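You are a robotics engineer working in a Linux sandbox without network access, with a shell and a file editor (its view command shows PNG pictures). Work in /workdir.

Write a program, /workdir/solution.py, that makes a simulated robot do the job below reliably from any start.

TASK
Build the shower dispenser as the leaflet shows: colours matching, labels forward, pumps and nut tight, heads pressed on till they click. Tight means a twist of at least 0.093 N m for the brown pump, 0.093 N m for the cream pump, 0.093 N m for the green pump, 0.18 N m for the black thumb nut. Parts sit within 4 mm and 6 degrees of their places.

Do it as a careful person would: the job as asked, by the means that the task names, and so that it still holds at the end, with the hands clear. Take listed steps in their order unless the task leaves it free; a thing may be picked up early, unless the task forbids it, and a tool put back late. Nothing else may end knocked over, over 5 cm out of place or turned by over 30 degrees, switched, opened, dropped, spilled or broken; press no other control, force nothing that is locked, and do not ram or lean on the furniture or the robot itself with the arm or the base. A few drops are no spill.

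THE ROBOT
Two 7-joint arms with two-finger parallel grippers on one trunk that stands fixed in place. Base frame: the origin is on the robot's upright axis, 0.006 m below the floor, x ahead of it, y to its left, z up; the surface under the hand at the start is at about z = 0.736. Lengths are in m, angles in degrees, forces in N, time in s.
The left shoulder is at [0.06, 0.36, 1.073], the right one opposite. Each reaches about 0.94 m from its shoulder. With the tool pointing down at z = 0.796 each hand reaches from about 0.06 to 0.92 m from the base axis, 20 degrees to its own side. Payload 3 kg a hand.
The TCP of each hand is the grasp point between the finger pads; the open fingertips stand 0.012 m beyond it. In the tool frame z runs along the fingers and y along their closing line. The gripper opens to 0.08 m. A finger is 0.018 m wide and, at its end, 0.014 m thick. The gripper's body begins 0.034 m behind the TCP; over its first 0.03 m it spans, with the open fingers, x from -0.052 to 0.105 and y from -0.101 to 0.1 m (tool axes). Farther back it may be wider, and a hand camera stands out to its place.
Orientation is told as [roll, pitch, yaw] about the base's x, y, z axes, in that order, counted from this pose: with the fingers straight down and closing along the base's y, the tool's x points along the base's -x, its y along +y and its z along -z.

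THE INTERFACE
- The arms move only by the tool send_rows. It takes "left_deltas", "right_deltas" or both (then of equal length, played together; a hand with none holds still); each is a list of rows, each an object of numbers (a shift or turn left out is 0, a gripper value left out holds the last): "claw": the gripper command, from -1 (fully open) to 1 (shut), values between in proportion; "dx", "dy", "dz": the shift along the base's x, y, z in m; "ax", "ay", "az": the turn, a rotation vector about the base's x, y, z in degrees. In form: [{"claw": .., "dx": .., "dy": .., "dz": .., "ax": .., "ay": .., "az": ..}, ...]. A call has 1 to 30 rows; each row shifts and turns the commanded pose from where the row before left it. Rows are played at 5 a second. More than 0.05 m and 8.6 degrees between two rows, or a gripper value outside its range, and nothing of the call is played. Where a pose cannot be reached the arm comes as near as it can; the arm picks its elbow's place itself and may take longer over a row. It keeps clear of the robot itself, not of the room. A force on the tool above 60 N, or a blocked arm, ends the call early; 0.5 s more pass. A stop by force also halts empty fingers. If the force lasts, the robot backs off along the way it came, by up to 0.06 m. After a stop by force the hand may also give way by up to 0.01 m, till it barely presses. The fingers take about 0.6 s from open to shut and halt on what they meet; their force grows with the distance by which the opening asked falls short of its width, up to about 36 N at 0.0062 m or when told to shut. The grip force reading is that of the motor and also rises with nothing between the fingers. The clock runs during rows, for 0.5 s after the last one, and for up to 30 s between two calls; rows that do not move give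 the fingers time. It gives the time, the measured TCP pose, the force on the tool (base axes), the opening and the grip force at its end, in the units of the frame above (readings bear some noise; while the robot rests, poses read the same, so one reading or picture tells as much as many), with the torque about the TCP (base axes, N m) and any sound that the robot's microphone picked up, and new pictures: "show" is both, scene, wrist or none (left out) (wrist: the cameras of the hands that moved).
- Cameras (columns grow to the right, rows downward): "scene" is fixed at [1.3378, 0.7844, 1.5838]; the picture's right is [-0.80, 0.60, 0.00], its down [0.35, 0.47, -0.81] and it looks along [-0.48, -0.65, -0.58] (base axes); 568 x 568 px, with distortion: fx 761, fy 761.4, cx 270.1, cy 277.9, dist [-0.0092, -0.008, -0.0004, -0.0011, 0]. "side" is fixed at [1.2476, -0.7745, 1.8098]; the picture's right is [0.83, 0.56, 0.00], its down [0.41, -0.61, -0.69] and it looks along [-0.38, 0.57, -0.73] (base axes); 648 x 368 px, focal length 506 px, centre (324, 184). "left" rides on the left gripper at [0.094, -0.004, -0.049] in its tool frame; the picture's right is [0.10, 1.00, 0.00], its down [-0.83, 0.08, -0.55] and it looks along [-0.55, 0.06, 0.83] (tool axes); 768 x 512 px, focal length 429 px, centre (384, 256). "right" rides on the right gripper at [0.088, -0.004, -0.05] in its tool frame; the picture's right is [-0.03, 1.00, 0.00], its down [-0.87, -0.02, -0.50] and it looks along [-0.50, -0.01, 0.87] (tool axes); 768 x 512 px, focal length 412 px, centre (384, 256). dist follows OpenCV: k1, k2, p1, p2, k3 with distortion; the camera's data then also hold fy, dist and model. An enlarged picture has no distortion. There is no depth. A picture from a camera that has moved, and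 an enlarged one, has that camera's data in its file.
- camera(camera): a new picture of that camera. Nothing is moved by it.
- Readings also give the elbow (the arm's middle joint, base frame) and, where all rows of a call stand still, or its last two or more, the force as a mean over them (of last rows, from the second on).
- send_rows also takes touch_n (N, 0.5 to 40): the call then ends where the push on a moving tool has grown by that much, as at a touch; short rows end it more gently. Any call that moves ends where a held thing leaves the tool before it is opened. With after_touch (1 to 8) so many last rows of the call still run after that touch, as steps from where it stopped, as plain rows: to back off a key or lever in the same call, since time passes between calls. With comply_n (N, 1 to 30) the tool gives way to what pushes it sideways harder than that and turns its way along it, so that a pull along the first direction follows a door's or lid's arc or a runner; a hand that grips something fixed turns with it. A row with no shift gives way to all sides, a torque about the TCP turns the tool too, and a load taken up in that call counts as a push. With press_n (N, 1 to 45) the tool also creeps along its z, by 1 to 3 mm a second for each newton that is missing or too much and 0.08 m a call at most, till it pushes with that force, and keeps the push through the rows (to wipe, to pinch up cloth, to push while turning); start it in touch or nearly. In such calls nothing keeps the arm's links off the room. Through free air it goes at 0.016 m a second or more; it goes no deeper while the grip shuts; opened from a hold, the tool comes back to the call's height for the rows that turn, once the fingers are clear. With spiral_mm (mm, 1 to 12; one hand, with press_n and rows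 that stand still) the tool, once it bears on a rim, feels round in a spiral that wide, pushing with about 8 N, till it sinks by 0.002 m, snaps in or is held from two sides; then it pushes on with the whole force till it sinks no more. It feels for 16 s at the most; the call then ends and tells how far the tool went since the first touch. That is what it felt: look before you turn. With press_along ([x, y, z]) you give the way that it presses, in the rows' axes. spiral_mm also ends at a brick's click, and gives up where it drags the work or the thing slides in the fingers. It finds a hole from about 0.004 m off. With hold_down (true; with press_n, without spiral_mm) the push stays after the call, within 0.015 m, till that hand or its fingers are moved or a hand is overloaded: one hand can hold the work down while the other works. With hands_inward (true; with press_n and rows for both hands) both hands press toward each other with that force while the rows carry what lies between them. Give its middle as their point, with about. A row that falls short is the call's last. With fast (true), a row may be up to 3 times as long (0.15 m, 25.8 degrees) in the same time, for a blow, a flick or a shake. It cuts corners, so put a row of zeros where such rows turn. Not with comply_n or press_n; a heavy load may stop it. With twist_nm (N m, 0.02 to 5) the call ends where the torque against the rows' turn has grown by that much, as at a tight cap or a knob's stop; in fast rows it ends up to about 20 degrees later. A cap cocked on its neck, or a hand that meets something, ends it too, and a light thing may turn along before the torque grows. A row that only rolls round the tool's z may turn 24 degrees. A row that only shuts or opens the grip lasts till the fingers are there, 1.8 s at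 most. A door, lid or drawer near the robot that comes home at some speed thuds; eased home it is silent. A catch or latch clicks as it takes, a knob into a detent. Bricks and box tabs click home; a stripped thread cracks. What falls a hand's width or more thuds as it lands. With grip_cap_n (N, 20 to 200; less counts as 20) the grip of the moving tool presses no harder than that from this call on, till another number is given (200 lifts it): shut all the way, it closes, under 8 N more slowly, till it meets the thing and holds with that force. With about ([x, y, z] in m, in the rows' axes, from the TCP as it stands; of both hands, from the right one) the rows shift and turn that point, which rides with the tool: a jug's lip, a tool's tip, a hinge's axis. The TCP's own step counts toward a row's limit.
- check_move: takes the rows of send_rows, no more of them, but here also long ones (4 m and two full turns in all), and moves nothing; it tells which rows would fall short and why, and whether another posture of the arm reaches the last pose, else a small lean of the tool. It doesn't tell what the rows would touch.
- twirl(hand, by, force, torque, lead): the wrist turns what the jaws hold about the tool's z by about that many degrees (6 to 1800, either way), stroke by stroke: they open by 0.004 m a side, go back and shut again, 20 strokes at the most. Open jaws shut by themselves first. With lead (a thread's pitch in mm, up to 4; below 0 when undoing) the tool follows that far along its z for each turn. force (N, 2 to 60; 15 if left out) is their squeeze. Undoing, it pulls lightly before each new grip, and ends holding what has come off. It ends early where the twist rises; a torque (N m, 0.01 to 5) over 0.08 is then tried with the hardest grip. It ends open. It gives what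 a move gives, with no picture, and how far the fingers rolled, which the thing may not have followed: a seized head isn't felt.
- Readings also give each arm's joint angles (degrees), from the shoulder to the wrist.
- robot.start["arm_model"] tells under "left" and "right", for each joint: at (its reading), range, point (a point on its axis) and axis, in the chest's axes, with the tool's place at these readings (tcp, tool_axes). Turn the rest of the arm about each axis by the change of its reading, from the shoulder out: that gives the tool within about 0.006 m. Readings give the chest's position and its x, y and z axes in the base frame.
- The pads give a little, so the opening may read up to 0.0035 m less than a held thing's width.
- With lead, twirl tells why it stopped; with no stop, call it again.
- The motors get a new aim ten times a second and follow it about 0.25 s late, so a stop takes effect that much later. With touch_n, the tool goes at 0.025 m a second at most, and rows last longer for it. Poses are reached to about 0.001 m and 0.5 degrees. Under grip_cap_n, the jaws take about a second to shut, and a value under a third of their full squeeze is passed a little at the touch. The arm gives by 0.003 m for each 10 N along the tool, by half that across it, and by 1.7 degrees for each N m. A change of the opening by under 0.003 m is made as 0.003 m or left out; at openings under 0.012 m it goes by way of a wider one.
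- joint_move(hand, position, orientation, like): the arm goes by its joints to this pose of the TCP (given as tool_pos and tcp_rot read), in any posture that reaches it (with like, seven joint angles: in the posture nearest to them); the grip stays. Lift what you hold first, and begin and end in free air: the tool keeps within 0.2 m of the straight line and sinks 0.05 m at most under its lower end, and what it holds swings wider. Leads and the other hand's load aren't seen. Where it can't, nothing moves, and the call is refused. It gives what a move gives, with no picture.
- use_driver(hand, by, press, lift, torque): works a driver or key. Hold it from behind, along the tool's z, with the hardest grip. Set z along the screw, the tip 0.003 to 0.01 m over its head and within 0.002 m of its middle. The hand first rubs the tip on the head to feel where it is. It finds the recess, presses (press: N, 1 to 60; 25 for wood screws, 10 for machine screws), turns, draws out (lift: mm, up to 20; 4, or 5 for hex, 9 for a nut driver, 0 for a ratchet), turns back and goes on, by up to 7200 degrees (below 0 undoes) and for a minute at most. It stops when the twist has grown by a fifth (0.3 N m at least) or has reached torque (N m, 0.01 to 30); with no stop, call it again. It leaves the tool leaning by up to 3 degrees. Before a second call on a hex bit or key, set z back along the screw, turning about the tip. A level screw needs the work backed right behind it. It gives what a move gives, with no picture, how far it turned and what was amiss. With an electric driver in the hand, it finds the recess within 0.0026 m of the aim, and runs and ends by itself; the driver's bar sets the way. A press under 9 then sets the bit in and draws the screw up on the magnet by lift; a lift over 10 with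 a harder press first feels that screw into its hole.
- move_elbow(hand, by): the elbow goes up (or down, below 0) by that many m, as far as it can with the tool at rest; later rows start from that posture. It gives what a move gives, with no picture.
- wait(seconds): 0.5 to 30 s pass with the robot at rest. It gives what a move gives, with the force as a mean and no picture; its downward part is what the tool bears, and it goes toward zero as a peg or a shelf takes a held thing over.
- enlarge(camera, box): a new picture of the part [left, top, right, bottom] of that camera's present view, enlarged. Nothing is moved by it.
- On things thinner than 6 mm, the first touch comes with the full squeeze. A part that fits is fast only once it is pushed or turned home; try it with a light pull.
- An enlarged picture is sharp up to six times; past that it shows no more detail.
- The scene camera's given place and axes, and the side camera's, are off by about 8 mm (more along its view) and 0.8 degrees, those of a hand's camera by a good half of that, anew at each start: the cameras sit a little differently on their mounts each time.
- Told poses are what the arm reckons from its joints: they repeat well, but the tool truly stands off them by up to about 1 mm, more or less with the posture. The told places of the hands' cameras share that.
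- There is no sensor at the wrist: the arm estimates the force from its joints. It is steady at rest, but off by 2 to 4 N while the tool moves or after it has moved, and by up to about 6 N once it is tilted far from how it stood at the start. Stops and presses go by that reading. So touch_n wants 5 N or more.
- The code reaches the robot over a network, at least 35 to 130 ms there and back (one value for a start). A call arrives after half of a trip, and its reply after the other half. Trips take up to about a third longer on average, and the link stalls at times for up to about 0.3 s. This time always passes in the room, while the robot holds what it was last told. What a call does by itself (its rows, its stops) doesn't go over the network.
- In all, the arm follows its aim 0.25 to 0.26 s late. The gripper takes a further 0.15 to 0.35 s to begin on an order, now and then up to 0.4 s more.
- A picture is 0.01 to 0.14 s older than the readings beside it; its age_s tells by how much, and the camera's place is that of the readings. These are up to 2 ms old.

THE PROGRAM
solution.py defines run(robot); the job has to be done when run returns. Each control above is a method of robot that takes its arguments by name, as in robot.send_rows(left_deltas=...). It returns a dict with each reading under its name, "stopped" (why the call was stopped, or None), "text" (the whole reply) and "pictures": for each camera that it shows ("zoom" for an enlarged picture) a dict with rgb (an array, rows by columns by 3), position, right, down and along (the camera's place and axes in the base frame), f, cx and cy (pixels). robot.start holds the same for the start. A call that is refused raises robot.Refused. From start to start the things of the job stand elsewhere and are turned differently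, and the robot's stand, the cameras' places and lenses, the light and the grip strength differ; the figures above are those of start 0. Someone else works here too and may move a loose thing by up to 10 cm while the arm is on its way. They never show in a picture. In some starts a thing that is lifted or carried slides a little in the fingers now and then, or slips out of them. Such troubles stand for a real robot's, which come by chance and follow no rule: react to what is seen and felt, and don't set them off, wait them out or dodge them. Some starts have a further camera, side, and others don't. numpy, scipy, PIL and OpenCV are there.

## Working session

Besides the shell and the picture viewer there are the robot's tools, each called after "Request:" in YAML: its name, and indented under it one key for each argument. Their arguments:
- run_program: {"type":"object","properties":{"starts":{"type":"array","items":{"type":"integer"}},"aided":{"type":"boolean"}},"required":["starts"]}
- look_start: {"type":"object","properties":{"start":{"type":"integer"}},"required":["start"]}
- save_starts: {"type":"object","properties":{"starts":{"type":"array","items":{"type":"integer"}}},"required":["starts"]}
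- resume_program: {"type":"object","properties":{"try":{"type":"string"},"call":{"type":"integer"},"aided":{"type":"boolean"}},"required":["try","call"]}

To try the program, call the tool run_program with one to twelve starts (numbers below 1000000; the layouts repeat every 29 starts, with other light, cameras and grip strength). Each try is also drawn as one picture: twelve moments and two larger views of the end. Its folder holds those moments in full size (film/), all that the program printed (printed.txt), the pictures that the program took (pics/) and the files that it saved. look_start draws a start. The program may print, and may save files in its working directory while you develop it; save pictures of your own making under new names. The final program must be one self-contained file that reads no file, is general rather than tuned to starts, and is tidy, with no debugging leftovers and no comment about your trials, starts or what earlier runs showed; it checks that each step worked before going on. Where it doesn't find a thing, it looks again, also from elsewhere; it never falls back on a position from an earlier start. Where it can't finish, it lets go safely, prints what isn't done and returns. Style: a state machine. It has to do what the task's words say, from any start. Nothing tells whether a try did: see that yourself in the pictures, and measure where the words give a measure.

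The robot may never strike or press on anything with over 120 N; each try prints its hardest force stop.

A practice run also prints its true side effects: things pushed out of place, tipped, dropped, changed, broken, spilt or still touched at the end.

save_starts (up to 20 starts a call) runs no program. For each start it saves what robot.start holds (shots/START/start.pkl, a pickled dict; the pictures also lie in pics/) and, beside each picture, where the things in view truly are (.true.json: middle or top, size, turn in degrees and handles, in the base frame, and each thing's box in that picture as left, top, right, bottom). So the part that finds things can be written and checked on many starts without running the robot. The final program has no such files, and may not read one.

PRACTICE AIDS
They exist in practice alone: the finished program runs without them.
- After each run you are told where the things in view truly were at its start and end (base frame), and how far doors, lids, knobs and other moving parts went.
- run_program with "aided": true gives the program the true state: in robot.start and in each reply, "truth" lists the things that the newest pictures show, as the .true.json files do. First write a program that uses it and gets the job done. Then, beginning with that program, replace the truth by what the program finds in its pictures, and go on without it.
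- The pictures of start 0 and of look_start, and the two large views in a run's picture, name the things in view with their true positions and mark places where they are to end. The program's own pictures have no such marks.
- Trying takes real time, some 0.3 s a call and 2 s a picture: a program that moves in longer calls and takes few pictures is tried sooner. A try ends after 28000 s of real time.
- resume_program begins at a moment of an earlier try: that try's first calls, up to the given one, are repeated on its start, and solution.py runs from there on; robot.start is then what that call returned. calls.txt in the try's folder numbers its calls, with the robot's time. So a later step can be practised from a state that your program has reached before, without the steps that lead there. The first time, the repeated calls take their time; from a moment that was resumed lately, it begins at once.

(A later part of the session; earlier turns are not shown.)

```bash
cd /workdir; cat src/f_plan.py
```

```text
from e_arm import *
# ---------------------------------------------------------------- planning

ANY_LEAN = np.arange(-170, 181, 10)
LEAST_GAP, GRAZE = 0.6 * MM, -3 * MM  # the gap that a move leaves, and the overlap that is risked as a last resort
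RAKE_OPENING, STEP_IN = 8 * MM, np.array([0.04 * Z])
EASING = 0.037  # how far the leaflet or the board's end is slid where it is in the way
SLIDING_ONLY = 9  # the cost of a grip that would not bear the part
# How high over its seat a part starts its way down, and how far the tool may lean from its axis then.
RISE = {"bottle": 0.055, "pump": 0.085, "plate": 0.045, "nut": 0.032, "head": 0.036}
SEAT_LEAN = {"bottle": 25, "pump": 100, "plate": 22, "nut": 7, "head": 13}


def hold(point, width, cost, closings=ALL_ROUND, leans=ANY_LEAN, backs=(3,), rolls=(0,), cants=(0,)):
    """Ways to take a part at a point (mm, degrees). The tool is turned round the part's axis, canted towards one
    finger, leant round its closing line, rolled round its own axis, and kept so far back."""
    closing, lean, back, roll, cant = np.array(list(itertools.product(closings, leans, backs, rolls, cants)), float).T
    poses = turn(Z, closing) @ turn(X, cant) @ turn(Y, lean) @ pose(TOOL_DOWN) @ turn(Z, roll)
    return np.array(point), poses @ shift(np.outer(-back * MM, Z)), width, cost + 0.03 * np.abs(back - backs[0])


HOLDS = {
    "bottle": [hold((0, 0, MOUTH), 21.6, 0, leans=(0, -10, 10, -20, 20), backs=(2, 4)),
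               hold((0, 0, SHOULDER), 45, 0.5, SQUARE, np.arange(-30, 31, 10), (-8, 0)),
               *(hold((0, 0, z), 45, cost, SQUARE, np.arange(-130, 131, 10), (4, 14, 22))
                 for z, cost in ((25, 1), (42, 0.7), (60, 0.7)))],
    "pump": [hold((0, 0, COLLAR / 2), 29.7, 0, backs=(2, 5)),
             hold((0, 0, 13), 29.7, 0.3, leans=np.arange(-50, 51, 10), backs=[5]),
             *(hold((0, 0, COLLAR / 2), width, cost, leans=(-90, 90), backs=[back], rolls=(-roll, roll))
               for roll, width, back, cost in ((90, COLLAR, 20, 1.5), (70, 24.5, 20, 2.5), (50, 29, 20, 2.5),
                                               (20, 33, 9, 1.5))),
             *(hold((0, 0, z), width, cost) for z, width, cost in
               ((29, 13.1, 1.2), (37, 6.3, 1.2), (42, 6.3, 1.5), (-12, 11.3, 0.8), (-16, 11.3, 1.2),
                (-38, 3.8, 2), (-50, 3.8, 2.3), (-62, 3.8, 2.6)))],
    "plate": [*(hold((x, LIP_Y, LIP), 2, (x / 55) ** 2, (0, 180), np.arange(-40, 41, 5), (0, 1, 2, 3))
                for x in (0, -31, 31, -55, 55)),
              *(hold((x, LIP_Y, LIP), 2, SLIDING_ONLY, (0, 180), np.arange(-45, 46, 5), (2, 6), cants=(0, -15, 15))
                for x in (-85, 85))],
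    "nut": [hold((0, 0, 9.6), 23.2, 0, backs=(4, 6)), hold((0, 0, 13), 23.2, 0.3, backs=(4, 6)),
            hold((0, 0, 13), 23.2, 1.2, leans=np.arange(-50, 51, 5), backs=[10])],
    "head": [*(hold((0, 0, z), 24.1, cost, backs=(5, 2, 7)) for z, cost in ((HEAD / 2, 0), (14, 0.3), (3, 0.6))),
             hold((0, 0, 14), 24.1, 1.2, leans=np.arange(-50, 51, 5), backs=[10]),
             hold((0, 0, HEAD / 2), 28, 2, backs=[7], cants=(-22, 22)),
             hold((0, 0, HEAD / 2), 29, 3.5, backs=(5, 9), cants=(-45, 45, -68, 68)),
             hold((0, -25, 14), 6.3, 1.5, (90, 270), backs=(2, 5)),
             hold((0, -13.5, 10), 51, 1.2, (0, 180, -12, 12, 168, 192), backs=(3, 7), cants=(0, -22, 22))],
}


@dataclass
class Grips:
    """Poses of the tool in a part's own frame, each with its width and cost."""
    poses: np.ndarray
    widths: np.ndarray
    costs: np.ndarray

    def __getitem__(self, index):
        return Grips(self.poses[index], self.widths[index], self.costs[index])

    @property
    def leans(self):
        return angle(self.poses[..., :3, 2], -Z)


@dataclass
class Move:
    """One way to take a part and set it down. entry is the tool's pose in the part's frame before the fingers shut.
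    The ways are offsets of the tool from where it grips or lets go."""
    hand: Hand
    grip: Grips
    cost: float
    pick_posture: np.ndarray
    entry: np.ndarray = None
    opening: float = 0.0
    way_in: np.ndarray = None
    way_out: np.ndarray = None
    purpose: str = None
    goal: np.ndarray = None
    way_down: np.ndarray = None
    way_back: np.ndarray = None
    place_posture: np.ndarray = None


@cache
def grips_of(kind, shape, scale):
    found = [(shift(point * scale) @ poses, np.full(len(poses), width * scale), costs)
             for point, poses, width, costs in HOLDS[kind]]
    grips = Grips(*map(np.concatenate, zip(*found)))
    return grips[tool_room(grips.poses, grips.widths + 2 * MM, Obstacles(shape.skin)) > LEAST_GAP]


@cache
def rakes(depth):
    """Tool poses for pushing along x: the lowest so many metres of the fingers are just behind and above the origin."""
    leans = np.concatenate([turn(Y, np.arange(-48, 49, 12)), turn(X, (-24, -12, 12, 24))])
    turns = (turn(Z, SQUARE)[:, None] @ leans @ pose(TOOL_DOWN)).reshape(-1, 4, 4)
    fingers = np.vstack(pads(RAKE_OPENING))
    x, y, z = np.moveaxis(apply(turns, fingers[:, :3]) + np.outer(fingers[:, 3], X - Z), -1, 0)
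    low = z < z.min(1, keepdims=True) + depth
    return shift(-np.c_[x.max(1, where=low, initial=-1), y.mean(1, where=low), z.min(1)]) @ turns


def way_room(tools, widths, ways, obstacles):
    """The least gap that the gripper leaves on a way from each pose."""
    room, widths = np.full(len(tools), Obstacles.FAR), np.broadcast_to(widths, len(tools))
    for offset in along(ways):
        hopeful = room > LEAST_GAP
        moved = (shift(offset) @ tools)[hopeful]
        room[hopeful] = np.minimum(room[hopeful], tool_room(moved, widths[hopeful], obstacles))
    return room


def ways_back(tools, widths, obstacles):
    """For each pose, a clear way between it and free air for the open gripper, and the gap on that way."""
    back = -tools[:, :3, 2]
    ways, room = np.zeros((len(tools), 1, 3)), np.zeros(len(tools))
    for direction in (back, back * 0 + Z, unit(back * [1, 1, 0.15])):
        todo = room <= LEAST_GAP
        ways[todo, 0] = 0.05 * direction[todo]
        room[todo] = way_room(tools[todo], np.broadcast_to(widths, len(tools))[todo], ways[todo], obstacles)
    return ways, room


def tightness(room):
    return np.where(room > LEAST_GAP, 1.5 * np.exp(-room / (2.5 * MM)), np.inf)


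def stroke(hands, tools, costs, opening, way, obstacles):
    """The cheapest move that sets the tool down at one of these poses and takes it along a way; or None."""
    keep = np.flatnonzero(way_room(tools, opening, np.vstack([way, way[-1] + STEP_IN]), obstacles) > 1.5 * MM)
    keep, moves = keep[np.argsort(costs[keep])[:100]], []
    for hand in hands:
        above, strain = hand.reach_along(tools[keep], [STEP_IN, way], obstacles)
        moves += [Move(hand, None, cost, posture, tool, opening, STEP_IN, way)
                  for tool, cost, posture in zip(tools[keep], costs[keep] + strain, above) if cost < np.inf]
    return min(moves, key=lambda move: move.cost, default=None)


class Planner:
    """Finds a hand, a grip and clear ways to bring one part nearer to its seat."""

    def __init__(self, scene, hands, part, place=None, others=None, hasty=False):
        self.scene, self.hands, self.part = scene, hands, part
        self.others = others or scene.obstacles(without=[part])
        self.holder = next((hand for hand in hands if hand.load is part and place is None), None)
        self.builder = min(hands, key=lambda hand: norm(hand.chain.points[0] - scene.seat(part)[:3, 3]))
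        self.place, self.hasty = part.pose if place is None else place, hasty
        if part.round and 20 < tilt(self.place) < 160 and not self.holder:
            self.place = frame(self.place[:3, 2], Z, self.place[:3, 3])

    def supposing(self, place):
        """A planner that tries only the plain ways of taking the part, from another place."""
        return Planner(self.scene, self.hands, self.part, place, self.others, hasty=True)

    # -- taking the part

    @cached_property
    def everything(self):
        return Obstacles(np.vstack([self.others.points, apply(self.place, self.part.shape.skin)]), self.scene.ground)

    def gaps_along(self, place, way):
        skin = apply(place, self.part.shape.rough_skin)
        return self.scene.clearance(skin + along(way, 0.006)[:, None], [self.part])

    def exits(self):
        """Ways on which the part itself comes free."""
        if tilt(self.place) < 25 and self.place[2, 3] > self.scene.ground(self.place[:3, 3]) + 5 * MM \
                and self.scene.holds(self.place[:3, 3]):
            return [np.outer([0.01, RISE[self.part.kind]], unit(self.place[:3, 2] + Z))]
        ways = [np.array([0.01 * Z, 0.06 * Z])]
        if self.hasty:
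            return ways
        ways += [np.array([0.01 * (Z + side), 0.05 * (Z + side)]) for side in 0.6 * compass(ALL_ROUND[::3])]
        ways += [np.array([0.004 * Z + 0.002 * side, 0.02 * Z + length * side])
                 for length in (0.06, 0.12) for side in compass(ALL_ROUND[::2])]
        exits = []
        for way in ways:
            gaps = self.gaps_along(self.place, np.vstack([way, way[-1] + 0.06 * Z]))
            if gaps.min() > min(gaps[0], 0) - 0.5 * MM and gaps[-3:].min() > 5 * MM and gaps[5:].min() > MM:
                exits.append((norm(way[-1, :2]) - 8 * gaps.mean(), way))
        return [way for _, way in sorted(exits, key=lambda item: item[0])[:12]]

    @cached_property
    def picks(self):
        """The first halves of all moves, the cheapest first."""
        if self.holder:
            grip = Grips(inverse(self.holder.hold), self.holder.width + 2 * MM, self.holder.grip.costs)
            return [Move(self.holder, grip, 0.0, self.holder.posture)]
        grips = grips_of(self.part.kind, self.part.shape, self.scene.unit)
        grips = grips[grips.costs < (1 if self.hasty else SLIDING_ONLY)]
        grips = grips[angle((self.place @ grips.poses)[:, :3, 2], -Z) < 72]
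        grips = grips[tool_room(self.place @ grips.poses, grips.widths + 5 * MM, self.others) > LEAST_GAP]
        tools, count = self.place @ grips.poses, len(grips.costs)
        costs, openings, ways_in = np.full(count, np.inf), np.zeros(count), np.zeros((count, 1, 3))
        for spare, extra in ((0.012, 0), (0.005, 0.8)):
            todo = np.isinf(costs)
            openings[todo] = grips.widths[todo] + spare
            ways_in[todo], room = ways_back(tools[todo], openings[todo], self.everything)
            costs[todo] = tightness(room) + extra
        ways_out, squeeze = np.zeros((count, 2, 3)), np.full(count, np.inf)
        for rank, way in enumerate(self.exits()):
            todo = np.flatnonzero(np.isfinite(costs) & (squeeze > 0.1 + 0.03 * rank))
            cost = tightness(way_room(tools[todo], grips.widths[todo], way, self.others)) + 0.03 * rank
            better = cost < squeeze[todo]
            ways_out[todo[better]], squeeze[todo[better]] = way, cost[better]
        costs = np.maximum(costs, squeeze) + grips.costs + (angle(tools[:, :3, 2], -Z) / 70) ** 2 + self.scene.dread(tools)
        keep, picks = np.flatnonzero(np.isfinite(costs)), []
        for hand in self.hands:
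            above, strain = hand.reach_along(tools[keep], [ways_in[keep], ways_out[keep]], self.others)
            picks += [Move(hand, grips[k], cost, posture, grips.poses[k], openings[k], ways_in[k], ways_out[k])
                      for k, cost, posture in zip(keep, costs[keep] + strain, above) if cost < np.inf]
        return sorted(picks, key=lambda pick: pick.cost)

    @property
    def pick_cost(self):
        return self.picks[0].cost if self.picks else np.inf

    # -- setting it down

    def cheapest(self, purpose, goals, goal_costs, rise, dislike):
        """The cheapest move to any of the goals and that goal's number. dislike(grip) adds to a grip's cost."""
        ranked = sorted(((pick.cost + dislike(pick.grip), pick) for pick in self.picks), key=lambda item: item[0])
        best, least, tried, way_down = (None, None), np.inf, set(), np.array([rise * Z])
        for cost, pick in ranked:
            if cost + goal_costs.min(initial=np.inf) + 0.3 + 0.03 * len(tried) >= least or len(tried) > 120:
                break
            hand, grip = pick.hand, pick.grip
            key = (hand.name, *(grip.poses[2] if self.part.round else grip.poses[:3]).round(2).ravel())
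            if key in tried:
                continue
            tried.add(key)
            tools = goals @ grip.poses
            lean = angle(tools[:, :3, 2], -Z)
            total = cost + goal_costs + (lean / 90) ** 2
            keep = np.flatnonzero((lean < 102) & hand.near(tools) & (total < least))
            keep = keep[tool_room(tools[keep], grip.widths + 8 * MM, self.others) > LEAST_GAP]
            keep = keep[np.argsort(total[keep])[:80]]
            ways, room = ways_back(tools[keep], grip.widths + 8 * MM, self.others)
            room = np.minimum(room, way_room(tools[keep], grip.widths, way_down, self.others))
            keep, ways, room = (values[room > LEAST_GAP] for values in (keep, ways, room))
            above, strain = hand.reach_along(tools[keep], [way_down, ways], self.others)
            total = total[keep] + tightness(room) + strain + self.scene.dread(tools[keep])
            total += 0.08 * np.abs(above - pick.pick_posture).max(1, initial=0)
            if total.min(initial=np.inf) < least:
                k, least = total.argmin(), total.min()
                best = replace(pick, cost=least, purpose=purpose, goal=goals[keep[k]], way_down=way_down,
                               way_back=ways[k], place_posture=above[k]), keep[k]
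        return best

    def leading_on(self, purpose, goals, rests, costs, rise, sequel, dislike=lambda grip: 0):
        """A cheap move to one of the goals, such that sequel() finds a next move from where the part then rests."""
        for _ in range(2 if self.hasty else 5):
            move, k = self.cheapest(purpose, goals, costs, rise, dislike)
            if not move or sequel(self.supposing(rests[k])):
                return move
            steps = difference(rests, rests[k])
            alike = (norm(steps[:, 3:]) < 0.8) | (self.part.round and tilt(rests[k]) < 20)
            costs = costs + np.where(alike & (norm(steps[:, :3]) < 0.04), np.inf, 0.3 * alike)
        return None

    def to_seat(self):
        part = self.part
        seat = shift(Z * PUMP_PERCH * self.scene.unit * (part.kind == "pump")) @ self.scene.seat(part)
        goals = seat @ turn(Z, np.arange(0, 360, 15) if part.round else [0])

        def dislike(grip):
            weak = grip.costs > (0.9 if part.kind in ("bottle", "plate") else 0.5)
            askew = part.kind == "head" and abs(grip.poses[1, 1]) > 0.3
            return np.inf if grip.leans > SEAT_LEAN[part.kind] or weak or askew else grip.leans / 60

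        return self.cheapest("seat", goals, np.zeros(len(goals)), RISE[part.kind], dislike)[0]

    def to_rack(self):
        holes = self.scene.at(RACK_HOLES)
< truncated lines 275-327 >
...[2, :3]
        lie = swing(up, Z) @ shift(-shape.middle)
        slants = [slant for slant in (0, 10, 20) if slant == 0 or (angle(now, up) > 50 and self.part.kind != "bottle")]
        for spot, cost in self.spots(min(norm(apply(lie, shape.corners)[:, :2]).max(), 0.042)):
            for slant, drop in itertools.product(slants, (0, 0.005)):
                leaning = turn(lie[:3, :3] @ np.cross(now, up) + 1e-9 * X, slant) @ lie
                rest, goal = (shift(spot + Z * (rise - apply(way, shape.corners)[:, 2].min())) @ spins @ way
                              for way, rise in ((lie, 0), (leaning, drop)))
                skins = apply(rest, shape.rough_skin)
                free = np.minimum(*(self.others.gaps(skins + rise * Z, 0.0) for rise in (0.012, 0.04))) > 0.0105
                goals, rests = goals + list(goal[free]), rests + list(rest[free])
                costs += [cost + 80 * drop + slant / 30] * free.sum()
        return self.leading_on("spot", *map(np.array, (goals, rests, costs)), 0.04, sequel) if goals else None

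    def to_stand(self):
        """A move after which the part stands ready for its seat."""
        return self.to_rack() if self.part.kind == "pump" else self.to_spot(Z, Planner.to_seat)

    def onward(self):
        return self.to_seat() or self.to_stand()

    def aside(self, sequel=onward):
        """A move that lays the part on a free spot: much as it lies now, or on its side if it is upside down."""
        now = self.place[2, :3]
        sides = compass(np.array({"bottle": SQUARE, "head": (14, 166)}.get(self.part.kind, ALL_ROUND[::3])))
        if self.part.kind == "plate" or (tilt(self.place) < 45 and self.part.kind != "pump"):
            return self.to_spot(Z, sequel)
        if self.part.round and 20 < tilt(self.place) < 160:
            return self.to_spot(unit(now * [1, 1, 0]), sequel)
        nearest = sides[np.argsort(angle(sides, now))[:1 + (tilt(self.place) > 150)]]
        return next(filter(None, (self.to_spot(side, sequel) for side in nearest)), None)

    # -- sliding it

    def slides(self, purpose, tools, costs, opening, place, bearings=np.nan, rise=0.0):
        """Moves that slide the part from a place, with the tool at one of these poses; the most promising first.
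        A pose with a bearing serves only for that direction."""
        able = np.any([hand.near(tools) for hand in self.hands], axis=0)
        able[able] = way_room(tools[able], opening, STEP_IN, self.everything) > LEAST_GAP
        able[able] = np.min([hand.reach(tools[able], self.others)[1] for hand in self.hands], axis=0) < np.inf
        costs, place = costs + self.scene.dread(tools), shift(rise * Z) @ place
        ends = np.concatenate([length * compass(ALL_ROUND) for length in (0.02, 0.03, 0.06, 0.1, 0.16)])
        ends = ends[np.argsort(3 * norm(ends) + self.spot_costs(apply(place, self.part.core) + ends))]
        while len(ends):
            end, ends = ends[0], ends[1:]
            keep = able & ~(np.abs(wrap(bearings - heading(end))) > 5)
            if not keep.any():
                continue
            gaps = self.gaps_along(place, end[None] + 0.3 * MM * Z)
            if gaps.min() < np.clip(gaps[0], -3 * MM, 0) - MM:
                continue
            move = stroke(self.hands, tools[keep], costs[keep], opening, np.array([0 * Z, end]) + rise * Z, self.others)
            if move:
                ends = ends[norm(ends - end) > 0.25 * norm(end)]
                yield replace(move, purpose=purpose, entry=inverse(self.place) @ move.entry, goal=shift(end) @ place)

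    @cached_property
    def pushes(self):
        """Moves that set the fingertips down behind the part and push it."""
        skin, centre = apply(self.place, self.part.shape.skin), apply(self.place, self.part.core)
        place, bearings, anchors, found = self.place, ALL_ROUND, [centre], []
        if self.part.kind == "plate":
            bearings = bearings[np.abs(compass(bearings) @ place[:3, 0]) < 0.4]
            anchors = apply(place, box(np.arange(-68, 69, 17), [LIP_Y], [0]) * self.scene.unit)
            if tilt(place) > 1:
                place = shift(np.r_[place[:2, 3], self.scene.fixture.pose[2, 3]]) @ turn(Z, heading(place[:3, 0]))
        for bearing, anchor, depth in itertools.product(bearings, anchors, (0.007, 0.011, 0.02)):
            lane = shift(anchor) @ turn(Z, bearing)
            ahead, askew = apply(inverse(lane), skin), abs(apply(inverse(lane), centre)[1])
            ahead = ahead[np.abs(ahead[:, 1]) < 0.02]
            level = min(ahead[:, 2].max(), ahead[:, 2].min() + 0.03) - depth
            tools = lane @ shift([ahead[ahead[:, 2] > level, 0].min() - 3 * MM, 0, level]) @ rakes(depth)
            found.append((tools, angle(tools[:, :3, 2], -Z) / 60 + 30 * askew + 0.007 / depth, [bearing] * len(tools)))
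        tools, costs, bearings = map(np.concatenate, zip(*found))
        return list(itertools.islice(self.slides("rake", tools, costs, RAKE_OPENING, place, bearings), 10))

    def rake(self):
        """A move that pushes the part to where it can be taken."""
        costs = [0.5 * move.cost + self.supposing(move.goal).pick_cost for move in self.pushes]
        return self.pushes[np.argmin(costs)] if np.isfinite(costs).any() else None

    def nudge(self):
        """A move that at least pushes the part to a better place."""
        return next((move for move in self.pushes if self.gain(move) > 0.1), None)

    def shove(self):
        """A move that pinches an end of a lying pump, or of the plate's lip, and drags the part to where it can be
        lifted. The fingers may stand askew: the part then swivels as they shut."""
        grips = grips_of(self.part.kind, self.part.shape, self.scene.unit)
        handles = {"pump": box([0], [0], (-50, 37)), "plate": box((-85, 85), [LIP_Y], [LIP])}.get(self.part.kind, ())
        sunk = self.scene.fixture.pose[2, 3] - apply(self.place, self.part.shape.corners)[:, 2].min()
        for yaw, handle in itertools.product((0, 15, -15, 30, -30, 45, -45), handles):
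            pivot = apply(self.place, handle * self.scene.unit)
            place = about(pivot, turn(Z, yaw)) @ self.place
            tools = place @ grips.poses[grips.widths < 8 * MM]
            tools = tools[(norm(tools[:, :3, 3] - pivot) < 0.015) & (angle(tools[:, :3, 2], -Z) < 48)]
            moves = self.slides("shove", tools, angle(tools[:, :3, 2], -Z) / 40, 0.018 + 0.0006 * abs(yaw), place,
                                rise=sunk + 2 * MM if sunk > 3 * MM else 0)
            moves = list(itertools.islice(moves, 25))
            picks = [len(Planner(self.scene, self.hands, self.part, move.goal, self.others).picks) for move in moves]
            if any(picks):
                return moves[np.argmax(picks)]
        return None

    # -- choosing

    def gain(self, move):
        return np.subtract(*self.spot_costs(apply(np.array([self.place, move.goal]), self.part.core)))

    def to_room(self):
        """A move that lays the part on a free spot, whether or not a next move is in sight from there."""
        return self.aside(bool) or self.to_spot(self.place[2, :3], bool)

    def anywhere(self):
        """Any move that takes the part to where there is more room, or nearer to the arms."""
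        move = self.to_room()
        if self.holder or (move and self.gain(move) > 0.5):
            return move
        ways = [self.rake] if move else [self.shove, self.rake] if self.part.kind == "pump" else [self.rake, self.shove]
        return next(filter(None, (way() for way in ways)), move)

    def best(self, barred=()):
        """The move that brings the part nearest to its seat, leaving out some purposes; or None."""
        ways = {"seat": self.to_seat, "rack": self.to_stand, "aside": self.aside, "anywhere": self.anywhere}
        return next(filter(None, (way() for purpose, way in ways.items() if purpose not in barred)), None)


class Coaxer(Planner):
    """A planner for a part that no plain grip fits. It bends grips, ways out and postures at random,
    and keeps what gains room."""

    GIVE = np.array([6 * MM, 3 * MM, 2 * MM, 0.35, 0.15, 0.35])

    def bent(self, hand, grips, genes):
        """The moves that rows of genes stand for, and the gaps that they leave. A row holds the grip's bend (6),
        the fingers' spare opening (1), the slant of the way (3) and the posture (7), which is mended in place."""
        chain, (bends, spare, slants) = hand.chain, np.split(genes[:, :10].clip(-1, 1, genes[:, :10]), (6, 7), 1)
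        entries = grips.poses @ nudged(shift(MM * Z), bends * self.GIVE)
        tools, openings = self.place @ entries, grips.widths + (11 + 7 * spare[:, 0]) * MM
        ways, postures = 0.06 * unit(0.3 * Z - tools[:, :3, 2] + slants), genes[:, 10:]
        skin = apply(self.place, self.part.shape.skin[::len(self.part.shape.skin) // 60])
        gaps, others, everything = [ways[:, 2] / 3], self.others.close_by(), self.everything.close_by()
        for share in (0, 0.15, 0.4, 0.7, 1):
            moved = shift(share * ways) @ tools
            gaps.append(tool_room(moved, openings, everything, -0.02) - 3 * MM * share)
            if share > 0:
                gaps.append(others.gaps(skin + share * ways[:, None], 2 * MM * share))
            if share in (0, 1):
                postures = chain.solve(moved, postures, 5)[0]
                genes[:, 10:] = genes[:, 10:] if share else postures
                gaps += [hand.limb_room(postures, others) - MM, (1.5 - chain.strain(postures).clip(0, 4)) * 4 * MM,
                         3 * MM - 4 * apart(chain.forward(postures), moved, 1, 300)]
        return (entries, openings, ways[:, None], postures), np.transpose(gaps)

    def bred(self, hand, grips):
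        """The picks of one hand. Each grip is improved on its own, and the worse ones are given up by and by."""
        def faults():
            shortfall = (2.5 * MM - self.bent(hand, grips[lines], genes)[1]).clip(0)
            return (shortfall.max(1) + 0.3 * norm(shortfall)) / MM + 0.4 * norm(genes[:, :6]) + 0.3 * grips.costs[lines]

        random, lines = self.scene.random, np.arange(len(grips.costs))
        postures = hand.chain.postures_for(self.place @ grips.poses, random.normal(0, 0.7, len(lines)))[0]
        genes = np.c_[np.zeros((len(lines), 10)), postures]
        for count in np.geomspace(200, 5, 60).astype(int):
            order = np.argsort(faults())
            best = order[np.sort(np.unique(lines[order], return_index=True)[1])][:count]
            lines, genes = (np.resize(values[best], (len(best) + 200, *values.shape[1:])) for values in (lines, genes))
            genes[len(best):] += (random.normal(size=(200, 17)) * np.repeat([1, 0.3], [10, 7])
                                  * np.exp(random.uniform(-3.3, -0.5, (200, 1))))
        grips = grips[lines[:len(best)]]
        moves, gaps = self.bent(hand, grips, genes[:len(best)])
        return [(gap, Move(hand, grips[k], 6 + grips.costs[k] - gap / MM, posture, entry, opening, way, way))
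                for k, (gap, entry, opening, way, posture) in enumerate(zip(gaps.min(1), *moves))]

    @cached_property
    def brood(self):
        grips = grips_of(self.part.kind, self.part.shape, self.scene.unit)
        grips = grips[(angle((self.place @ grips.poses)[:, :3, 2], -Z) < 75) & (grips.costs < SLIDING_ONLY)]
        grips = replace(grips, costs=grips.costs + 3 * self.scene.dread(self.place @ grips.poses))
        grips = grips[tool_room(self.place @ grips.poses, grips.widths, self.others, -0.02) > -0.02]
        within = [(hand, grips[hand.near(self.place @ grips.poses)]) for hand in self.hands]
        return [found for hand, near in within if len(near.costs) for found in self.bred(hand, near)]

    def leaving(self, least_gap):
        return sorted((pick for gap, pick in self.brood if gap > least_gap), key=lambda pick: pick.cost)

    @cached_property
    def picks(self):
        return self.leaving(LEAST_GAP)

    def graze(self):
        """A move on which the hand may lightly touch what stands round the part."""
        self.picks = self.leaving(GRAZE)
        return self.to_room()


def easing(scene, hands, part):
    """The leaflet or the board and a move that slides it a little, such that the part can then be taken; or None."""
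    options = []
    if scene.leaflet:
        place, corners = scene.leaflet.pose, scene.leaflet.shape.corners
        face = (0.6 * corners[corners[:, 1].argmin()] + 0.4 * corners[corners[:, 2].argmax()]) * [0, 1, 1]
        options.append((scene.leaflet, apply(place, face), place[:3, 1], place @ shift(EASING * Y)))
    for side in (-1, 1):
        place, bar, pivot = scene.fixture.pose, *scene.at([RACK_HOLES[1] - [0, 21.5 * side, 11], [-160, -30, 0]])
        swivel = about(pivot, turn(Z, side * np.degrees(EASING / norm(bar - pivot))))
        options.append((scene.fixture, bar, side * place[:3, 1], swivel @ place))
    for planner, (body, point, direction, goal) in itertools.product((Planner, Coaxer), options):
        step, riders, way = difference(body.pose, goal), scene.riders(body), np.array([(EASING + 3 * MM) * direction])
        tools = shift(point - 3 * MM * direction) @ turn(Z, heading(direction)) @ rakes(0.011)
        tools = tools[way_room(tools, RAKE_OPENING, STEP_IN, scene.obstacles()) > LEAST_GAP]
        move = stroke(hands, tools, angle(tools[:, :3, 2], -Z) / 60, RAKE_OPENING, way, scene.obstacles([body, *riders]))
        if move and body not in scene.eased:
            body.move(step, riders)
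            helps = planner(scene, hands, part).pick_cost < np.inf
            body.move(-step, riders)
            if helps:
                return body, replace(move, goal=goal)
    return None


def boxed_in(scene, hands, part):
    """Whether a part will be much harder to take once the parts before it are in their seats."""
    earlier = {other: scene.seat(other) for other in scene.parts.values()
               if STEPS.index(other.kind) <= STEPS.index(part.kind) and other is not part}
    if part.kind == STEPS[0] or norm(part.centre - scene.holder.middle) > 0.3:
        return False
    later = Planner(scene.supposing(earlier), hands, part).pick_cost
    return later > 2.5 and later >= Planner(scene.supposing(dict.fromkeys(earlier)), hands, part).pick_cost + 1


def hindrance(scene, hands, part):
    """A loose part that keeps this one from being taken and can be taken itself, or None."""
    near = [other for other in scene.loose() if other is not part and norm(other.centre - part.centre) < 0.25]
    gone = dict.fromkeys(near)
    if Planner(scene.supposing(gone), hands, part).picks:
        for other in sorted(near, key=lambda other: -norm(other.centre - part.centre)):
            del gone[other]
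            if not Planner(scene.supposing(gone), hands, part).picks:
                if Planner(scene, hands, other).picks:
                    return other
                gone[other] = None
    return None
```

```bash
cd /workdir; cat src/e_arm.py
```

```text
from d_scene import *
# ---------------------------------------------------------------- the arms

TOOL_DOWN = np.diag([-1.0, 1.0, -1.0])
WIDEST, EMPTY = 0.08, 0.8 * MM


class Trouble(Exception):
    """A step did not work out; the state machine decides how to go on."""


def balls(radius, xs, ys, zs):
    centres = box(xs, ys, zs)
    return np.c_[centres, np.full(len(centres), radius)] * MM


# Balls (x, y, z, radius) that fill one finger, counted from its pad, and the gripper's body, in tool axes.
FINGER = np.vstack([balls(3, (-6.3, 0, 6.3), (3, 7.3, 11.7), (9.3, 3, -3)), balls(7, (-4, 4), [17.3], [-28])]
                   + [balls(4.5, (-5.5, 0, 5.5), [y], [z]) for y, z in ((12, -9), (15.5, -15), (19, -21))])
PALM = np.vstack([balls(10, (-9, 9), np.linspace(-89, 89, 15), [-44]), balls(22, [0], np.linspace(-80, 80, 11), [-60]),
                  balls(28, [0], np.linspace(-76, 76, 7), (-84, -106)), balls(9, [-44], (-9, 9), (-56, -67, -78)),
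                  balls(25, [100], [0], [-68])]
                 + [balls(11, [x], [0], [z]) for x, z in ((38, -92), (53, -86), (68, -80))])
WRIST = np.vstack([balls(47, [0], [0], (-145, -170, -195, -220)), balls(25, (-15, 15), (-78, -50, 50, 78), [-137]),
                   balls(20, (-26, 26), (-15, 15), [-128])])


def pads(width):
    return [(FINGER + [0, width / 2, 0, 0]) * [1, side, 1, 1] for side in (-1, 1)]


def tool_room(tools, widths, obstacles, least=-2 * MM):
    """The gap between the gripper, at each of these poses, and the obstacles; exact down to least."""
    room = np.full(len(tools), Obstacles.FAR)
    groups = [(PALM, 0, 1.5 * MM), (FINGER, 1, 0), (FINGER * [1, -1, 1, 1], -1, 0), (WRIST, 0, 4 * MM)]
    for group, side, allowance in groups:
        hopeful = room > least
        places = (tools @ shift(np.multiply.outer(widths, side * Y / 2)))[hopeful]
        room[hopeful] = np.minimum(room[hopeful], obstacles.gaps(apply(places, group[:, :3]), group[:, 3] + allowance))
    return room


class Chain:
    """The kinematics of one arm, for many postures at once."""

    def __init__(self, model, chest):
        self.at = np.radians(model["at"])
        self.low, self.high = np.radians(model["range"]).T
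        self.points, self.axes = apply(chest, model["point"]), unit(model["axis"]) @ chest[:3, :3].T
        self.tool = chest @ pose(Rotation.from_matrix(np.transpose(model["tool_axes"])).as_matrix(), model["tcp"])
        self.twists = np.zeros((7, 4, 4))
        self.twists[:, :3, :3] = np.cross(np.eye(3), self.axes[:, None])
        self.twists[:, :3, 3] = np.cross(self.points, self.axes)
        self.squares = self.twists @ self.twists
        self.rest = np.radians([0, 20, 0, 95, 0, 70, -45])
        shoulder, upper, elbow, wrist = self.points[1:5]
        forearm = self.axes[4] * np.sign(self.axes[4] @ (wrist - elbow))
        limbs = [(1, shoulder + k * (upper - shoulder), 0.08 - 0.03 * k) for k in (0, 0.25, 0.5, 0.75)]
        limbs += [(3, elbow + k * self.axes[3], 0.057) for k in (-0.06, -0.02, 0.02, 0.06)]
        limbs += [(3, wrist - k * forearm, 0.06) for k in (0.33, 0.28, 0.23)]
        limbs += [(joint, (elbow + end) / 2, 0.057)
                  for joint, end in ((2, upper + 0.25 * (shoulder - upper)), (3, wrist - 0.3 * forearm))]
        inward = -np.sign(shoulder[1]) * self.axes[5]
        limbs += [(4, wrist + k * inward, 0.052) for k in (-0.012, 0.022, 0.056, 0.09)]
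        limbs += [(4, wrist - back * forearm + k * inward, 0.045)
                  for back, k in ((0.185, 0.035), (0.15, 0.062), (0.11, 0.08), (0.06, 0.088))]
        self.limb_joints, self.limb_centres, self.limb_radii = (np.array(column) for column in zip(*limbs))

    def links(self, postures):
        change = (np.atleast_2d(postures) - self.at)[..., None, None]
        links = np.eye(4) + np.sin(change) * self.twists + (1 - np.cos(change)) * self.squares
        for joint in range(1, 7):
            links[:, joint] = links[:, joint - 1] @ links[:, joint]
        return links

    def forward(self, postures):
        return self.links(postures)[:, -1] @ self.tool

    def limbs(self, postures):
        links = self.links(postures)[:, self.limb_joints]
        return (links[..., :3, :3] @ self.limb_centres[..., None])[..., 0] + links[..., :3, 3]

    def jacobian(self, postures):
        links = self.links(postures)
        tools = links[:, -1] @ self.tool
        axes = np.einsum("njab,jb->nja", links[..., :3, :3], self.axes)
        points = np.einsum("njab,jb->nja", links[..., :3, :3], self.points) + links[..., :3, 3]
        return tools, np.concatenate([np.cross(axes, tools[:, None, :3, 3] - points), axes], 2).transpose(0, 2, 1)

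    def solve(self, goals, postures, rounds=12, liking=None):
        """Postures near the given ones (drawn towards liking) for these tool poses, and which are reached."""
        postures = np.array(np.broadcast_to(postures, (len(goals), 7)))
        for k in range(rounds):
            tools, jacobian = self.jacobian(postures)
            error = difference(tools, goals)[..., None]
            drift = np.zeros_like(postures)
            if liking is not None and k < rounds - 6:
                drift = (liking - postures) * [0, 0.2, 0.4, 0.1, 0.25, 0.1, 0]
                drift += 0.8 * (np.clip(postures, self.low + 0.4, self.high - 0.4) - postures)
            elif np.abs(error).max(initial=0) < 1e-4:
                break
            back = jacobian.transpose(0, 2, 1)
            step = drift + (back @ np.linalg.solve(jacobian @ back + 4e-4 * np.eye(6),
                                                   error - jacobian @ drift[..., None]))[..., 0]
            step *= 0.5 / np.maximum(np.abs(step).max(1, keepdims=True), 0.5)
            postures = np.clip(postures + step, self.low + 0.06, self.high - 0.06)
        return postures, norm(error[..., 0]) < 1e-3

    def postures_for(self, goals, swivel=0.0):
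        """A natural posture for each tool pose, with the elbow swung out by about swivel radians."""
        seeds = np.tile(self.rest, (len(goals), 1))
        wrists = goals[:, :3, 3] - 0.2 * goals[:, :3, 2] - self.points[0]
        seeds[:, 0] = np.radians(heading(wrists)) * self.axes[0, 2] - 0.8 * swivel
        seeds[:, 2] = swivel
        tools, jacobian = self.jacobian(seeds)
        local = np.swapaxes(tools[:, :3, :3], 1, 2) @ goals[:, :3, :3]
        roll = np.arctan2(local[:, 1, 0] - local[:, 0, 1], local[:, 0, 0] + local[:, 1, 1])
        seeds[:, 6] += roll * (jacobian[:, 3:, 6] * tools[:, :3, 2]).sum(1)
        return self.solve(goals, seeds, 22, seeds)

    def strain(self, postures):
        """How awkward postures are: 0 for easy ones, above 1 near a joint's stop or a singularity."""
        postures = np.atleast_2d(postures)
        jacobian = self.jacobian(postures)[1] * np.array([1, 1, 1, 0.4, 0.4, 0.4])[:, None]
        agility = np.sqrt(np.abs(np.linalg.eigvalsh(jacobian @ jacobian.transpose(0, 2, 1))[:, 0]))
        spare = np.minimum(postures - self.low, self.high - postures).min(1)
        stretched = np.clip((0.75 - postures[:, 3]) / 0.17, 0, None)
        return (0.025 / (agility + 1e-6)) ** 2 + (0.1 / np.maximum(spare, 1e-3)) ** 2 + stretched ** 2


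class Router:
    """Finds postures through which an arm gets to a target posture with a margin to spare."""

    LEVERS, STRIDE = np.array([0.8, 0.8, 0.7, 0.6, 0.3, 0.3, 0.15]), 0.18

    def __init__(self, hand, target, obstacles, margin):
        self.hand, self.chain, self.obstacles, self.margin = hand, hand.chain, obstacles, margin
        self.ends, self.random = np.array([hand.posture, target]), hand.scene.random
        room = hand.room(self.ends, obstacles)
        self.end_room = np.minimum(room - np.clip(0.3 * room, 0.7 * MM, 2 * MM), 0.6 * margin)

    def between(self, a, b, step):
        return np.linspace(a, b, int(np.abs(b - a) @ self.LEVERS / step) + 2)

    def needed(self, postures):
        from_ends = np.abs(postures[:, None] - self.ends).max(2)
        return np.minimum((self.end_room + 2 * self.margin * from_ends).min(1), self.margin)

    def clear(self, a, b):
        way = self.between(a, b, 0.005)
        needed = self.needed(way)
        batches = [slice(k, None, 20) for k in (10, 0, 5, 15)] + [needed < 0.015]
        return all((self.hand.room(way[k], self.obstacles) >= needed[k]).all() for k in batches if len(way[k]))

    def over_the_top(self):
        """The straight way, or else one that leads through raised copies of its ends."""
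        (start, target), tools = self.ends, self.chain.forward(self.ends)
        if self.clear(start, target):
            return [start, target]
        for tools[:, 2, 3] in tools[:, 2, 3].max() + np.array([0.0, 0.05, 0.12, 0.2, 0.3]):
            first, second = self.chain.solve(tools, self.ends)[0]
            for stops in ([first], [second], [first, second]):
                if all(itertools.starmap(self.clear, itertools.pairwise([start, *stops, target]))):
                    return [start, *stops, target]
        return None

    def by_trial(self):
        """A way found by growing a tree of random stops from each end."""
        start, target = self.ends
        trees = [[[start]], [[target]]]
        for attempt in range(240):
            stop = start + self.random.random(7) * (target - start) + self.random.normal(size=7) * 0.3
            stop[1] -= 0.4 * self.random.random()
            stop = np.clip(stop, self.chain.low + 0.2, self.chain.high - 0.2)
            trails, grown = [min(tree, key=lambda trail: norm(trail[-1] - stop)) for tree in trees], attempt % 2
            if stop[3] > 0.6 and self.clear(trails[grown][-1], stop):
                trees[grown].append(trails[grown] + [stop])
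                if self.clear(stop, trails[1 - grown][-1]):
                    return trails[0] + [stop] + trails[1][::-1]
        return None

    def lowered(self, stops):
        """The same way for carrying: in short strides, drawn tight, and as low as the obstacles let it be."""
        def cost(trios):
            points = self.chain.forward(trios.reshape(-1, 7))[:, :3, 3].reshape(3, -1, 3)
            stretch = np.diff(np.concatenate([trios * self.LEVERS, 1.5 * points], -1), axis=0)
            return np.square(stretch).sum((0, 2)) + 0.3 * np.maximum(points[1, :, 2], floor)

        path = np.vstack([stops[0]] + [self.between(a, b, self.STRIDE)[1:] for a, b in itertools.pairwise(stops)])
        floor = self.chain.forward(self.ends)[:, 2, 3].min()
        for attempt in range(12 * (len(path) - 2)):
            k = np.arange(1 + attempt % min(2, len(path) - 2), len(path) - 1, 2)
            tried = path[k] + self.random.random((len(k), 1)) * ((path[k - 1] + path[k + 1]) / 2 - path[k])
            offsets = self.random.normal(-0.5 * Z, size=(len(k), 3)) * self.random.uniform(0, 0.02)
            tried = self.chain.solve(shift(offsets) @ self.chain.forward(tried), tried, 2)[0]
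            trios = np.array([path[k - 1], tried, path[k + 1]])
            better = np.flatnonzero((cost(trios) < cost(path[[k - 1, k, k + 1]])) & (self.chain.strain(tried) < 1.2))
            if len(better):
                way = np.linspace(trios[::2, better], tried[better], 7)[1:].reshape(-1, 7)
                spare = self.hand.room(way, self.obstacles) - self.needed(way)
                better = better[spare.reshape(12, -1).min(0) > 2 * MM]
                path[k[better]] = tried[better]
            k = self.random.choice(k)
            if len(path) > 3 and len(self.between(*path[[k - 1, k + 1]], self.STRIDE)) == 2 \
                    and self.clear(*path[[k - 1, k + 1]]):
                path = np.delete(path, k, 0)
        return list(path)

    def stops(self):
        stops = self.over_the_top() or self.by_trial()
        return self.lowered(stops) if stops and self.hand.load else stops


class Hand:
    """One arm with its gripper and camera."""

    def __init__(self, robot, name, scene):
        start = robot.start
        self.robot, self.name, self.scene, self.other = robot, name, scene, None
        self.chain = Chain(start["arm_model"][name], pose(np.transpose(start["chest axes"]), start["chest position"]))
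        self.load = self.hold = self.grip = self.illusion = None
        self.clicked = False
        self.note(start)
        self.haven, self.mount = self.pose, Mount()
        self.lens = inverse(self.pose) @ View(start["pictures"][name]).told
        self.berth = pose(TOOL_DOWN, self.chain.points[0] * [1, 1.65, 1] + [0.33, 0, 0.12])

    # -- calls

    def note(self, reply, aim=None):
        """Takes in the readings of a call. aim is the pose that the arm is told to hold, where that is known."""
        def read(key):
            return np.array(reply[f"{self.name}_{key}"], float)

        self.pose = pose(Rotation.from_euler("xyz", read("tcp_rot"), degrees=True).as_matrix() @ TOOL_DOWN,
                         read("tool_pos"))
        self.aim = self.pose if aim is None or apart(aim, self.pose, 3 * MM, 2.5) > 1 else aim
        self.posture, self.width = np.radians(read("joint angles")), float(read("gripper_width"))
        self.stopped = reply["stopped"] or ""
        self.clicked |= re.search("heard.*(snap|click)", reply["text"]) is not None
        if self.load:
            self.load.pose = self.pose @ self.hold
            if self.width < EMPTY or "left the tool" in self.stopped:
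                part, self.load = self.load, None
                part.lose()
                raise Trouble(f"the {part.name} slipped out of the fingers")

    def rows(self, step, count, claw=None, **options):
        """Plays one step, a shift and a rotation vector, cut into so many rows."""
        row = dict(zip(("dx", "dy", "dz", "ax", "ay", "az"), (np.r_[step[:3], np.degrees(step[3:])] / count).tolist()))
        if claw is not None:
            row["claw"] = float(np.clip(claw, -1, 1))
        reply = self.robot.send_rows(**{f"{self.name}_deltas": [row] * count}, **options)
        if reply["stopped"]:
            gone = reply[f"{self.name}_tool_pos"] - self.aim[:3, 3]
            step = step * (gone @ step[:3]) / (step[:3] @ step[:3] + 1e-12)
        unsure = {"press_n", "twist_nm"} & set(options) or "measured" in (reply["stopped"] or "")
        self.note(reply, None if unsure else nudged(self.aim, step))

    def slide(self, goal, pace=0.02, **options):
        """Goes straight to a pose, pace metres a row. Tells whether it went all the way."""
        step, count = difference(self.aim, goal), len(line(self.aim, goal, pace, 7))
        for batch in np.array_split(range(count), (count + 29) // 30):
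            self.rows(step * len(batch) / count, len(batch), **options)
            if self.stopped:
                return False
        return True

    def enter(self, goal):
        """Goes gently to a pose among the things. Tells whether it got there, or very nearly."""
        return self.slide(goal, 0.005, touch_n=7) or apart(self.pose, goal, 2.5 * MM, 3) < 1

    def withdraw(self, way):
        """Goes to free air by these offsets from where the tool is. Tells whether nothing held it back."""
        stops = shift(way) @ self.aim
        self.haven = stops[-1]
        return all(self.slide(stop, touch_n=15) for stop in stops)

    def press_down(self):
        """Pushes down, first gently and then hard, till a click is heard. Tells whether it was."""
        for force in (22, 40):
            if not self.clicked and self.slide(shift(-0.045 * Z) @ self.aim, 0.004, touch_n=force):
                break
        return self.clicked

    def twirl(self, degrees, lead):
        """Runs what is between the fingers down its thread till it gets stiff. Gives the angle that it went."""
        reply = self.robot.twirl(hand=self.name, by=float(degrees), force=20, torque=0.08, lead=lead)
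        self.note(reply)
        return reply["fingers rolled"]

    def wring(self, torque, opening):
        """Grips and twists, bearing down so that the work does not turn along. Tells whether the torque was reached."""
        bearing, twist = np.r_[-5 * MM * Z, 0 * Z], np.r_[0 * Z, np.radians(-30) * Z]
        self.jaws(0)
        self.rows(bearing, 2)
        for _ in range(2):
            self.rows(twist, 30, twist_nm=torque)
            if self.stopped:
                break
        else:
            self.rows(-bearing, 2)
        tight = "torque" in self.stopped
        self.jaws(opening)
        return tight

    def jaws(self, width):
        self.rows(np.zeros(6), 2, claw=1 - 2 * width / WIDEST)

    def take(self, part, grip, hold):
        """Notes that the fingers hold a part, whose pose in tool axes is hold."""
        self.load, self.grip, self.hold, self.clicked, self.illusion = part, grip, hold, False, None

    def sighted(self, eye):
        """Takes in the load's pose as one picture gave it. One picture tells distance poorly, but errs the same way
        each time: the first after a grip mostly shows that error, and later ones how the load has slid."""
        hold = inverse(self.pose) @ self.load.pose
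        slip = (hold @ inverse(self.hold))[:3, 3]
        sight = unit(slip - apply(inverse(self.pose), eye))
        spread, error, doubt = ((0.6, 0.6, 1.4), 0, 3) if self.illusion is None else ((1, 1, 1), self.illusion, 1)
        weighted = sight / np.square(spread)
        self.illusion = (weighted @ slip + error / doubt ** 2) / (weighted @ sight + 1 / doubt ** 2)
        self.hold = shift(-self.illusion * sight) @ hold

    def let_go(self, width):
        self.load = None
        self.jaws(width)

    def swing_to(self, posture, goal=None):
        goal = self.chain.forward(posture)[0] if goal is None else goal
        with warnings.catch_warnings(action="ignore"):
            angles = Rotation.from_matrix(goal[:3, :3] @ TOOL_DOWN).as_euler("xyz", degrees=True)
        self.haven = None
        self.note(self.robot.joint_move(hand=self.name, position=goal[:3, 3].tolist(), orientation=angles.tolist(),
                                        like=np.degrees(posture).tolist()), goal)
        if self.stopped:
            raise Trouble(f"the {self.name} arm was stopped: {self.stopped}")
        self.haven = self.aim

    def picture(self):
        picture = self.robot.camera(camera=self.name)["pictures"][self.name]
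        return self.scene.balance(View(picture, self.mount, self.pose, self.width))

    # -- room

    def bulk(self, postures):
        """Balls that fill the whole arm at these postures: their centres and radii."""
        tool = np.vstack([WRIST[:4], balls(50, [0], (-65, 0, 65), [-80]), balls(35, [90], [0], [-72]),
                          balls(35, [0], (-35, 35), [-15])])
        centres = np.concatenate([self.chain.limbs(postures), apply(self.chain.forward(postures), tool[:, :3])], 1)
        return centres, np.r_[self.chain.limb_radii, tool[:, 3]]

    def limb_room(self, postures, obstacles):
        return obstacles.gaps(self.chain.limbs(postures)[:, 2:], self.chain.limb_radii[2:] + 3 * MM)

    def room(self, postures, obstacles):
        """The gap that the arm and its load leave to the obstacles and to the other arm."""
        tools = self.chain.forward(postures)
        room = np.minimum(tool_room(tools, self.width, obstacles), self.limb_room(postures, obstacles))
        if self.load:
            room = np.minimum(room, obstacles.gaps(apply(tools @ self.hold, self.load.shape.rough_skin), 0.0))
        (mine, radii), (theirs, others) = self.bulk(postures), self.other.bulk(self.other.posture)
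        between = norm(mine[:, :, None] - theirs[0]) - radii[:, None] - others
        return np.minimum(room, between.min((1, 2)) - 0.1)

    def near(self, tools):
        """Which tool poses put the wrist within the arm's length, and not in front of the other shoulder."""
        wrists = tools[:, :3, 3] - 0.207 * tools[:, :3, 2]
        return (norm(wrists - self.chain.points[0]) < 0.81) & (norm(wrists - self.other.chain.points[0]) > 0.38)

    def reach(self, tools, obstacles):
        """For each tool pose, a posture whose limbs are clear, and its cost: infinite where there is none."""
        postures, costs = np.tile(self.chain.rest, (len(tools), 1)), np.full(len(tools), np.inf)
        hopeful = self.near(tools)
        cramped = np.zeros(len(tools), bool)
        for swivel in (0.0, -0.9, 0.9, -0.45, 0.45, -1.6, 1.6):
            todo = np.flatnonzero((hopeful if abs(swivel) in (0, 0.9) else cramped) & (costs > 0.7))
            if len(todo):
                found, reached = self.chain.postures_for(tools[todo], swivel)
                strain, room = self.chain.strain(found), self.limb_room(found, obstacles)
                cost = strain + 0.1 * abs(swivel) + 0.05 * found[:, 4] ** 2 + 2.5 * (1 - room / Obstacles.FAR) ** 2
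                cramped[todo] |= reached & (room < Obstacles.FAR)
                better = reached & (strain < 1.2) & (room > 3 * MM) & (cost < costs[todo])
                postures[todo[better]], costs[todo[better]] = found[better], cost[better]
        return postures, costs

    def reach_along(self, tools, ways, obstacles):
        """Like reach(), where the arm must also go each of these ways. Gives the postures at the first way's end."""
        postures, costs = self.reach(tools, obstacles)
        able, ends = np.flatnonzero(np.isfinite(costs)), postures.copy()
        for way in ways[::-1] if len(able) else ():
            moved = postures[able]
            for offset in along(np.broadcast_to(way, (len(tools),) + way.shape[-2:])[able], 0.04)[1:]:
                moved, reached = self.chain.solve(shift(offset) @ tools[able], moved)
                easy = reached & (self.chain.strain(moved) < 1.5) & (self.limb_room(moved, obstacles) > 3 * MM)
                costs[able[~easy]] = np.inf
            ends[able] = moved
        return ends, costs

    # -- travel

    def swing(self, start, end, goal=None):
        """Goes from one posture to another, in legs that are short and nearly straight."""
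        path = self.chain.forward(np.linspace(start, end, 9))[:, :3, 3]
        bulge, change = path - np.linspace(path[0], path[-1], 9), np.abs(end - start)
        if (change < [0.8, 0.8, 0.8, 0.8, 1.0, 1.0, 2.5]).all() and norm(bulge).max() < 0.1 and bulge[:, 2].min() > -0.03:
            try:
                return self.swing_to(end, goal)
            except self.robot.Refused:
                if change.max() < 0.2:
                    raise
        self.swing(start, (start + end) / 2)
        return self.swing((start + end) / 2, end, goal)

    def travel(self, target, goal=None):
        """Takes the arm through free air to a posture, whose tool pose is goal."""
        if goal is not self.berth and not self.other.load:
            self.other.park()
        obstacles = self.scene.obstacles(without=[self.load])
        routers = (Router(self, target, obstacles, margin) for margin in (0.022, 0.016, 0.01, 0.006))
        stops = next(filter(None, map(Router.stops, routers)), None)
        if not stops:
            raise Trouble(f"the {self.name} arm finds no clear way")
        for start, end in itertools.pairwise(stops):
            self.swing(start, end, goal if end is stops[-1] else None)

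    def choose(self, tools, costs, margin=0.015):
        """The best of these tool poses to go to: its whole cost, its posture and the pose; or None."""
        obstacles = self.scene.obstacles(without=[self.load])
        keep = np.flatnonzero(np.isfinite(costs) & self.near(tools))
        keep = keep[np.argsort(costs[keep])[:400]]
        keep = keep[tool_room(tools[keep], self.width, obstacles) > margin]
        postures, strain = self.reach(tools[keep], obstacles)
        total = costs[keep] + strain + 0.12 * np.abs(postures - self.posture).max(1, initial=0)
        if not np.isfinite(total).any():
            return None
        return total.min(), postures[total.argmin()], tools[keep[total.argmin()]]

    def aims(self, eyes, target):
        """Tool poses that point the camera from each eye at the target, rolled in twelve ways, and their costs."""
        cameras = frame(target - np.atleast_2d(eyes), [0.6, 0.79, 0.1], eyes)[:, None] @ turn(Z, np.arange(0, 360, 30))
        tools = cameras @ inverse(self.lens @ self.mount.pose)
        lean = angle(tools[..., :3, 2], -Z)
        return tools, np.where(lean < 75, (lean / 70) ** 2, np.inf)

    @property
    def parked(self):
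        return norm(self.pose[:3, 3] - self.berth[:3, 3]) < 0.02

    def park(self):
        """Takes the arm up and to its own side, out of the other's way."""
        if not self.parked:
            self.travel(self.chain.postures_for(self.berth[None])[0][0], self.berth)
```

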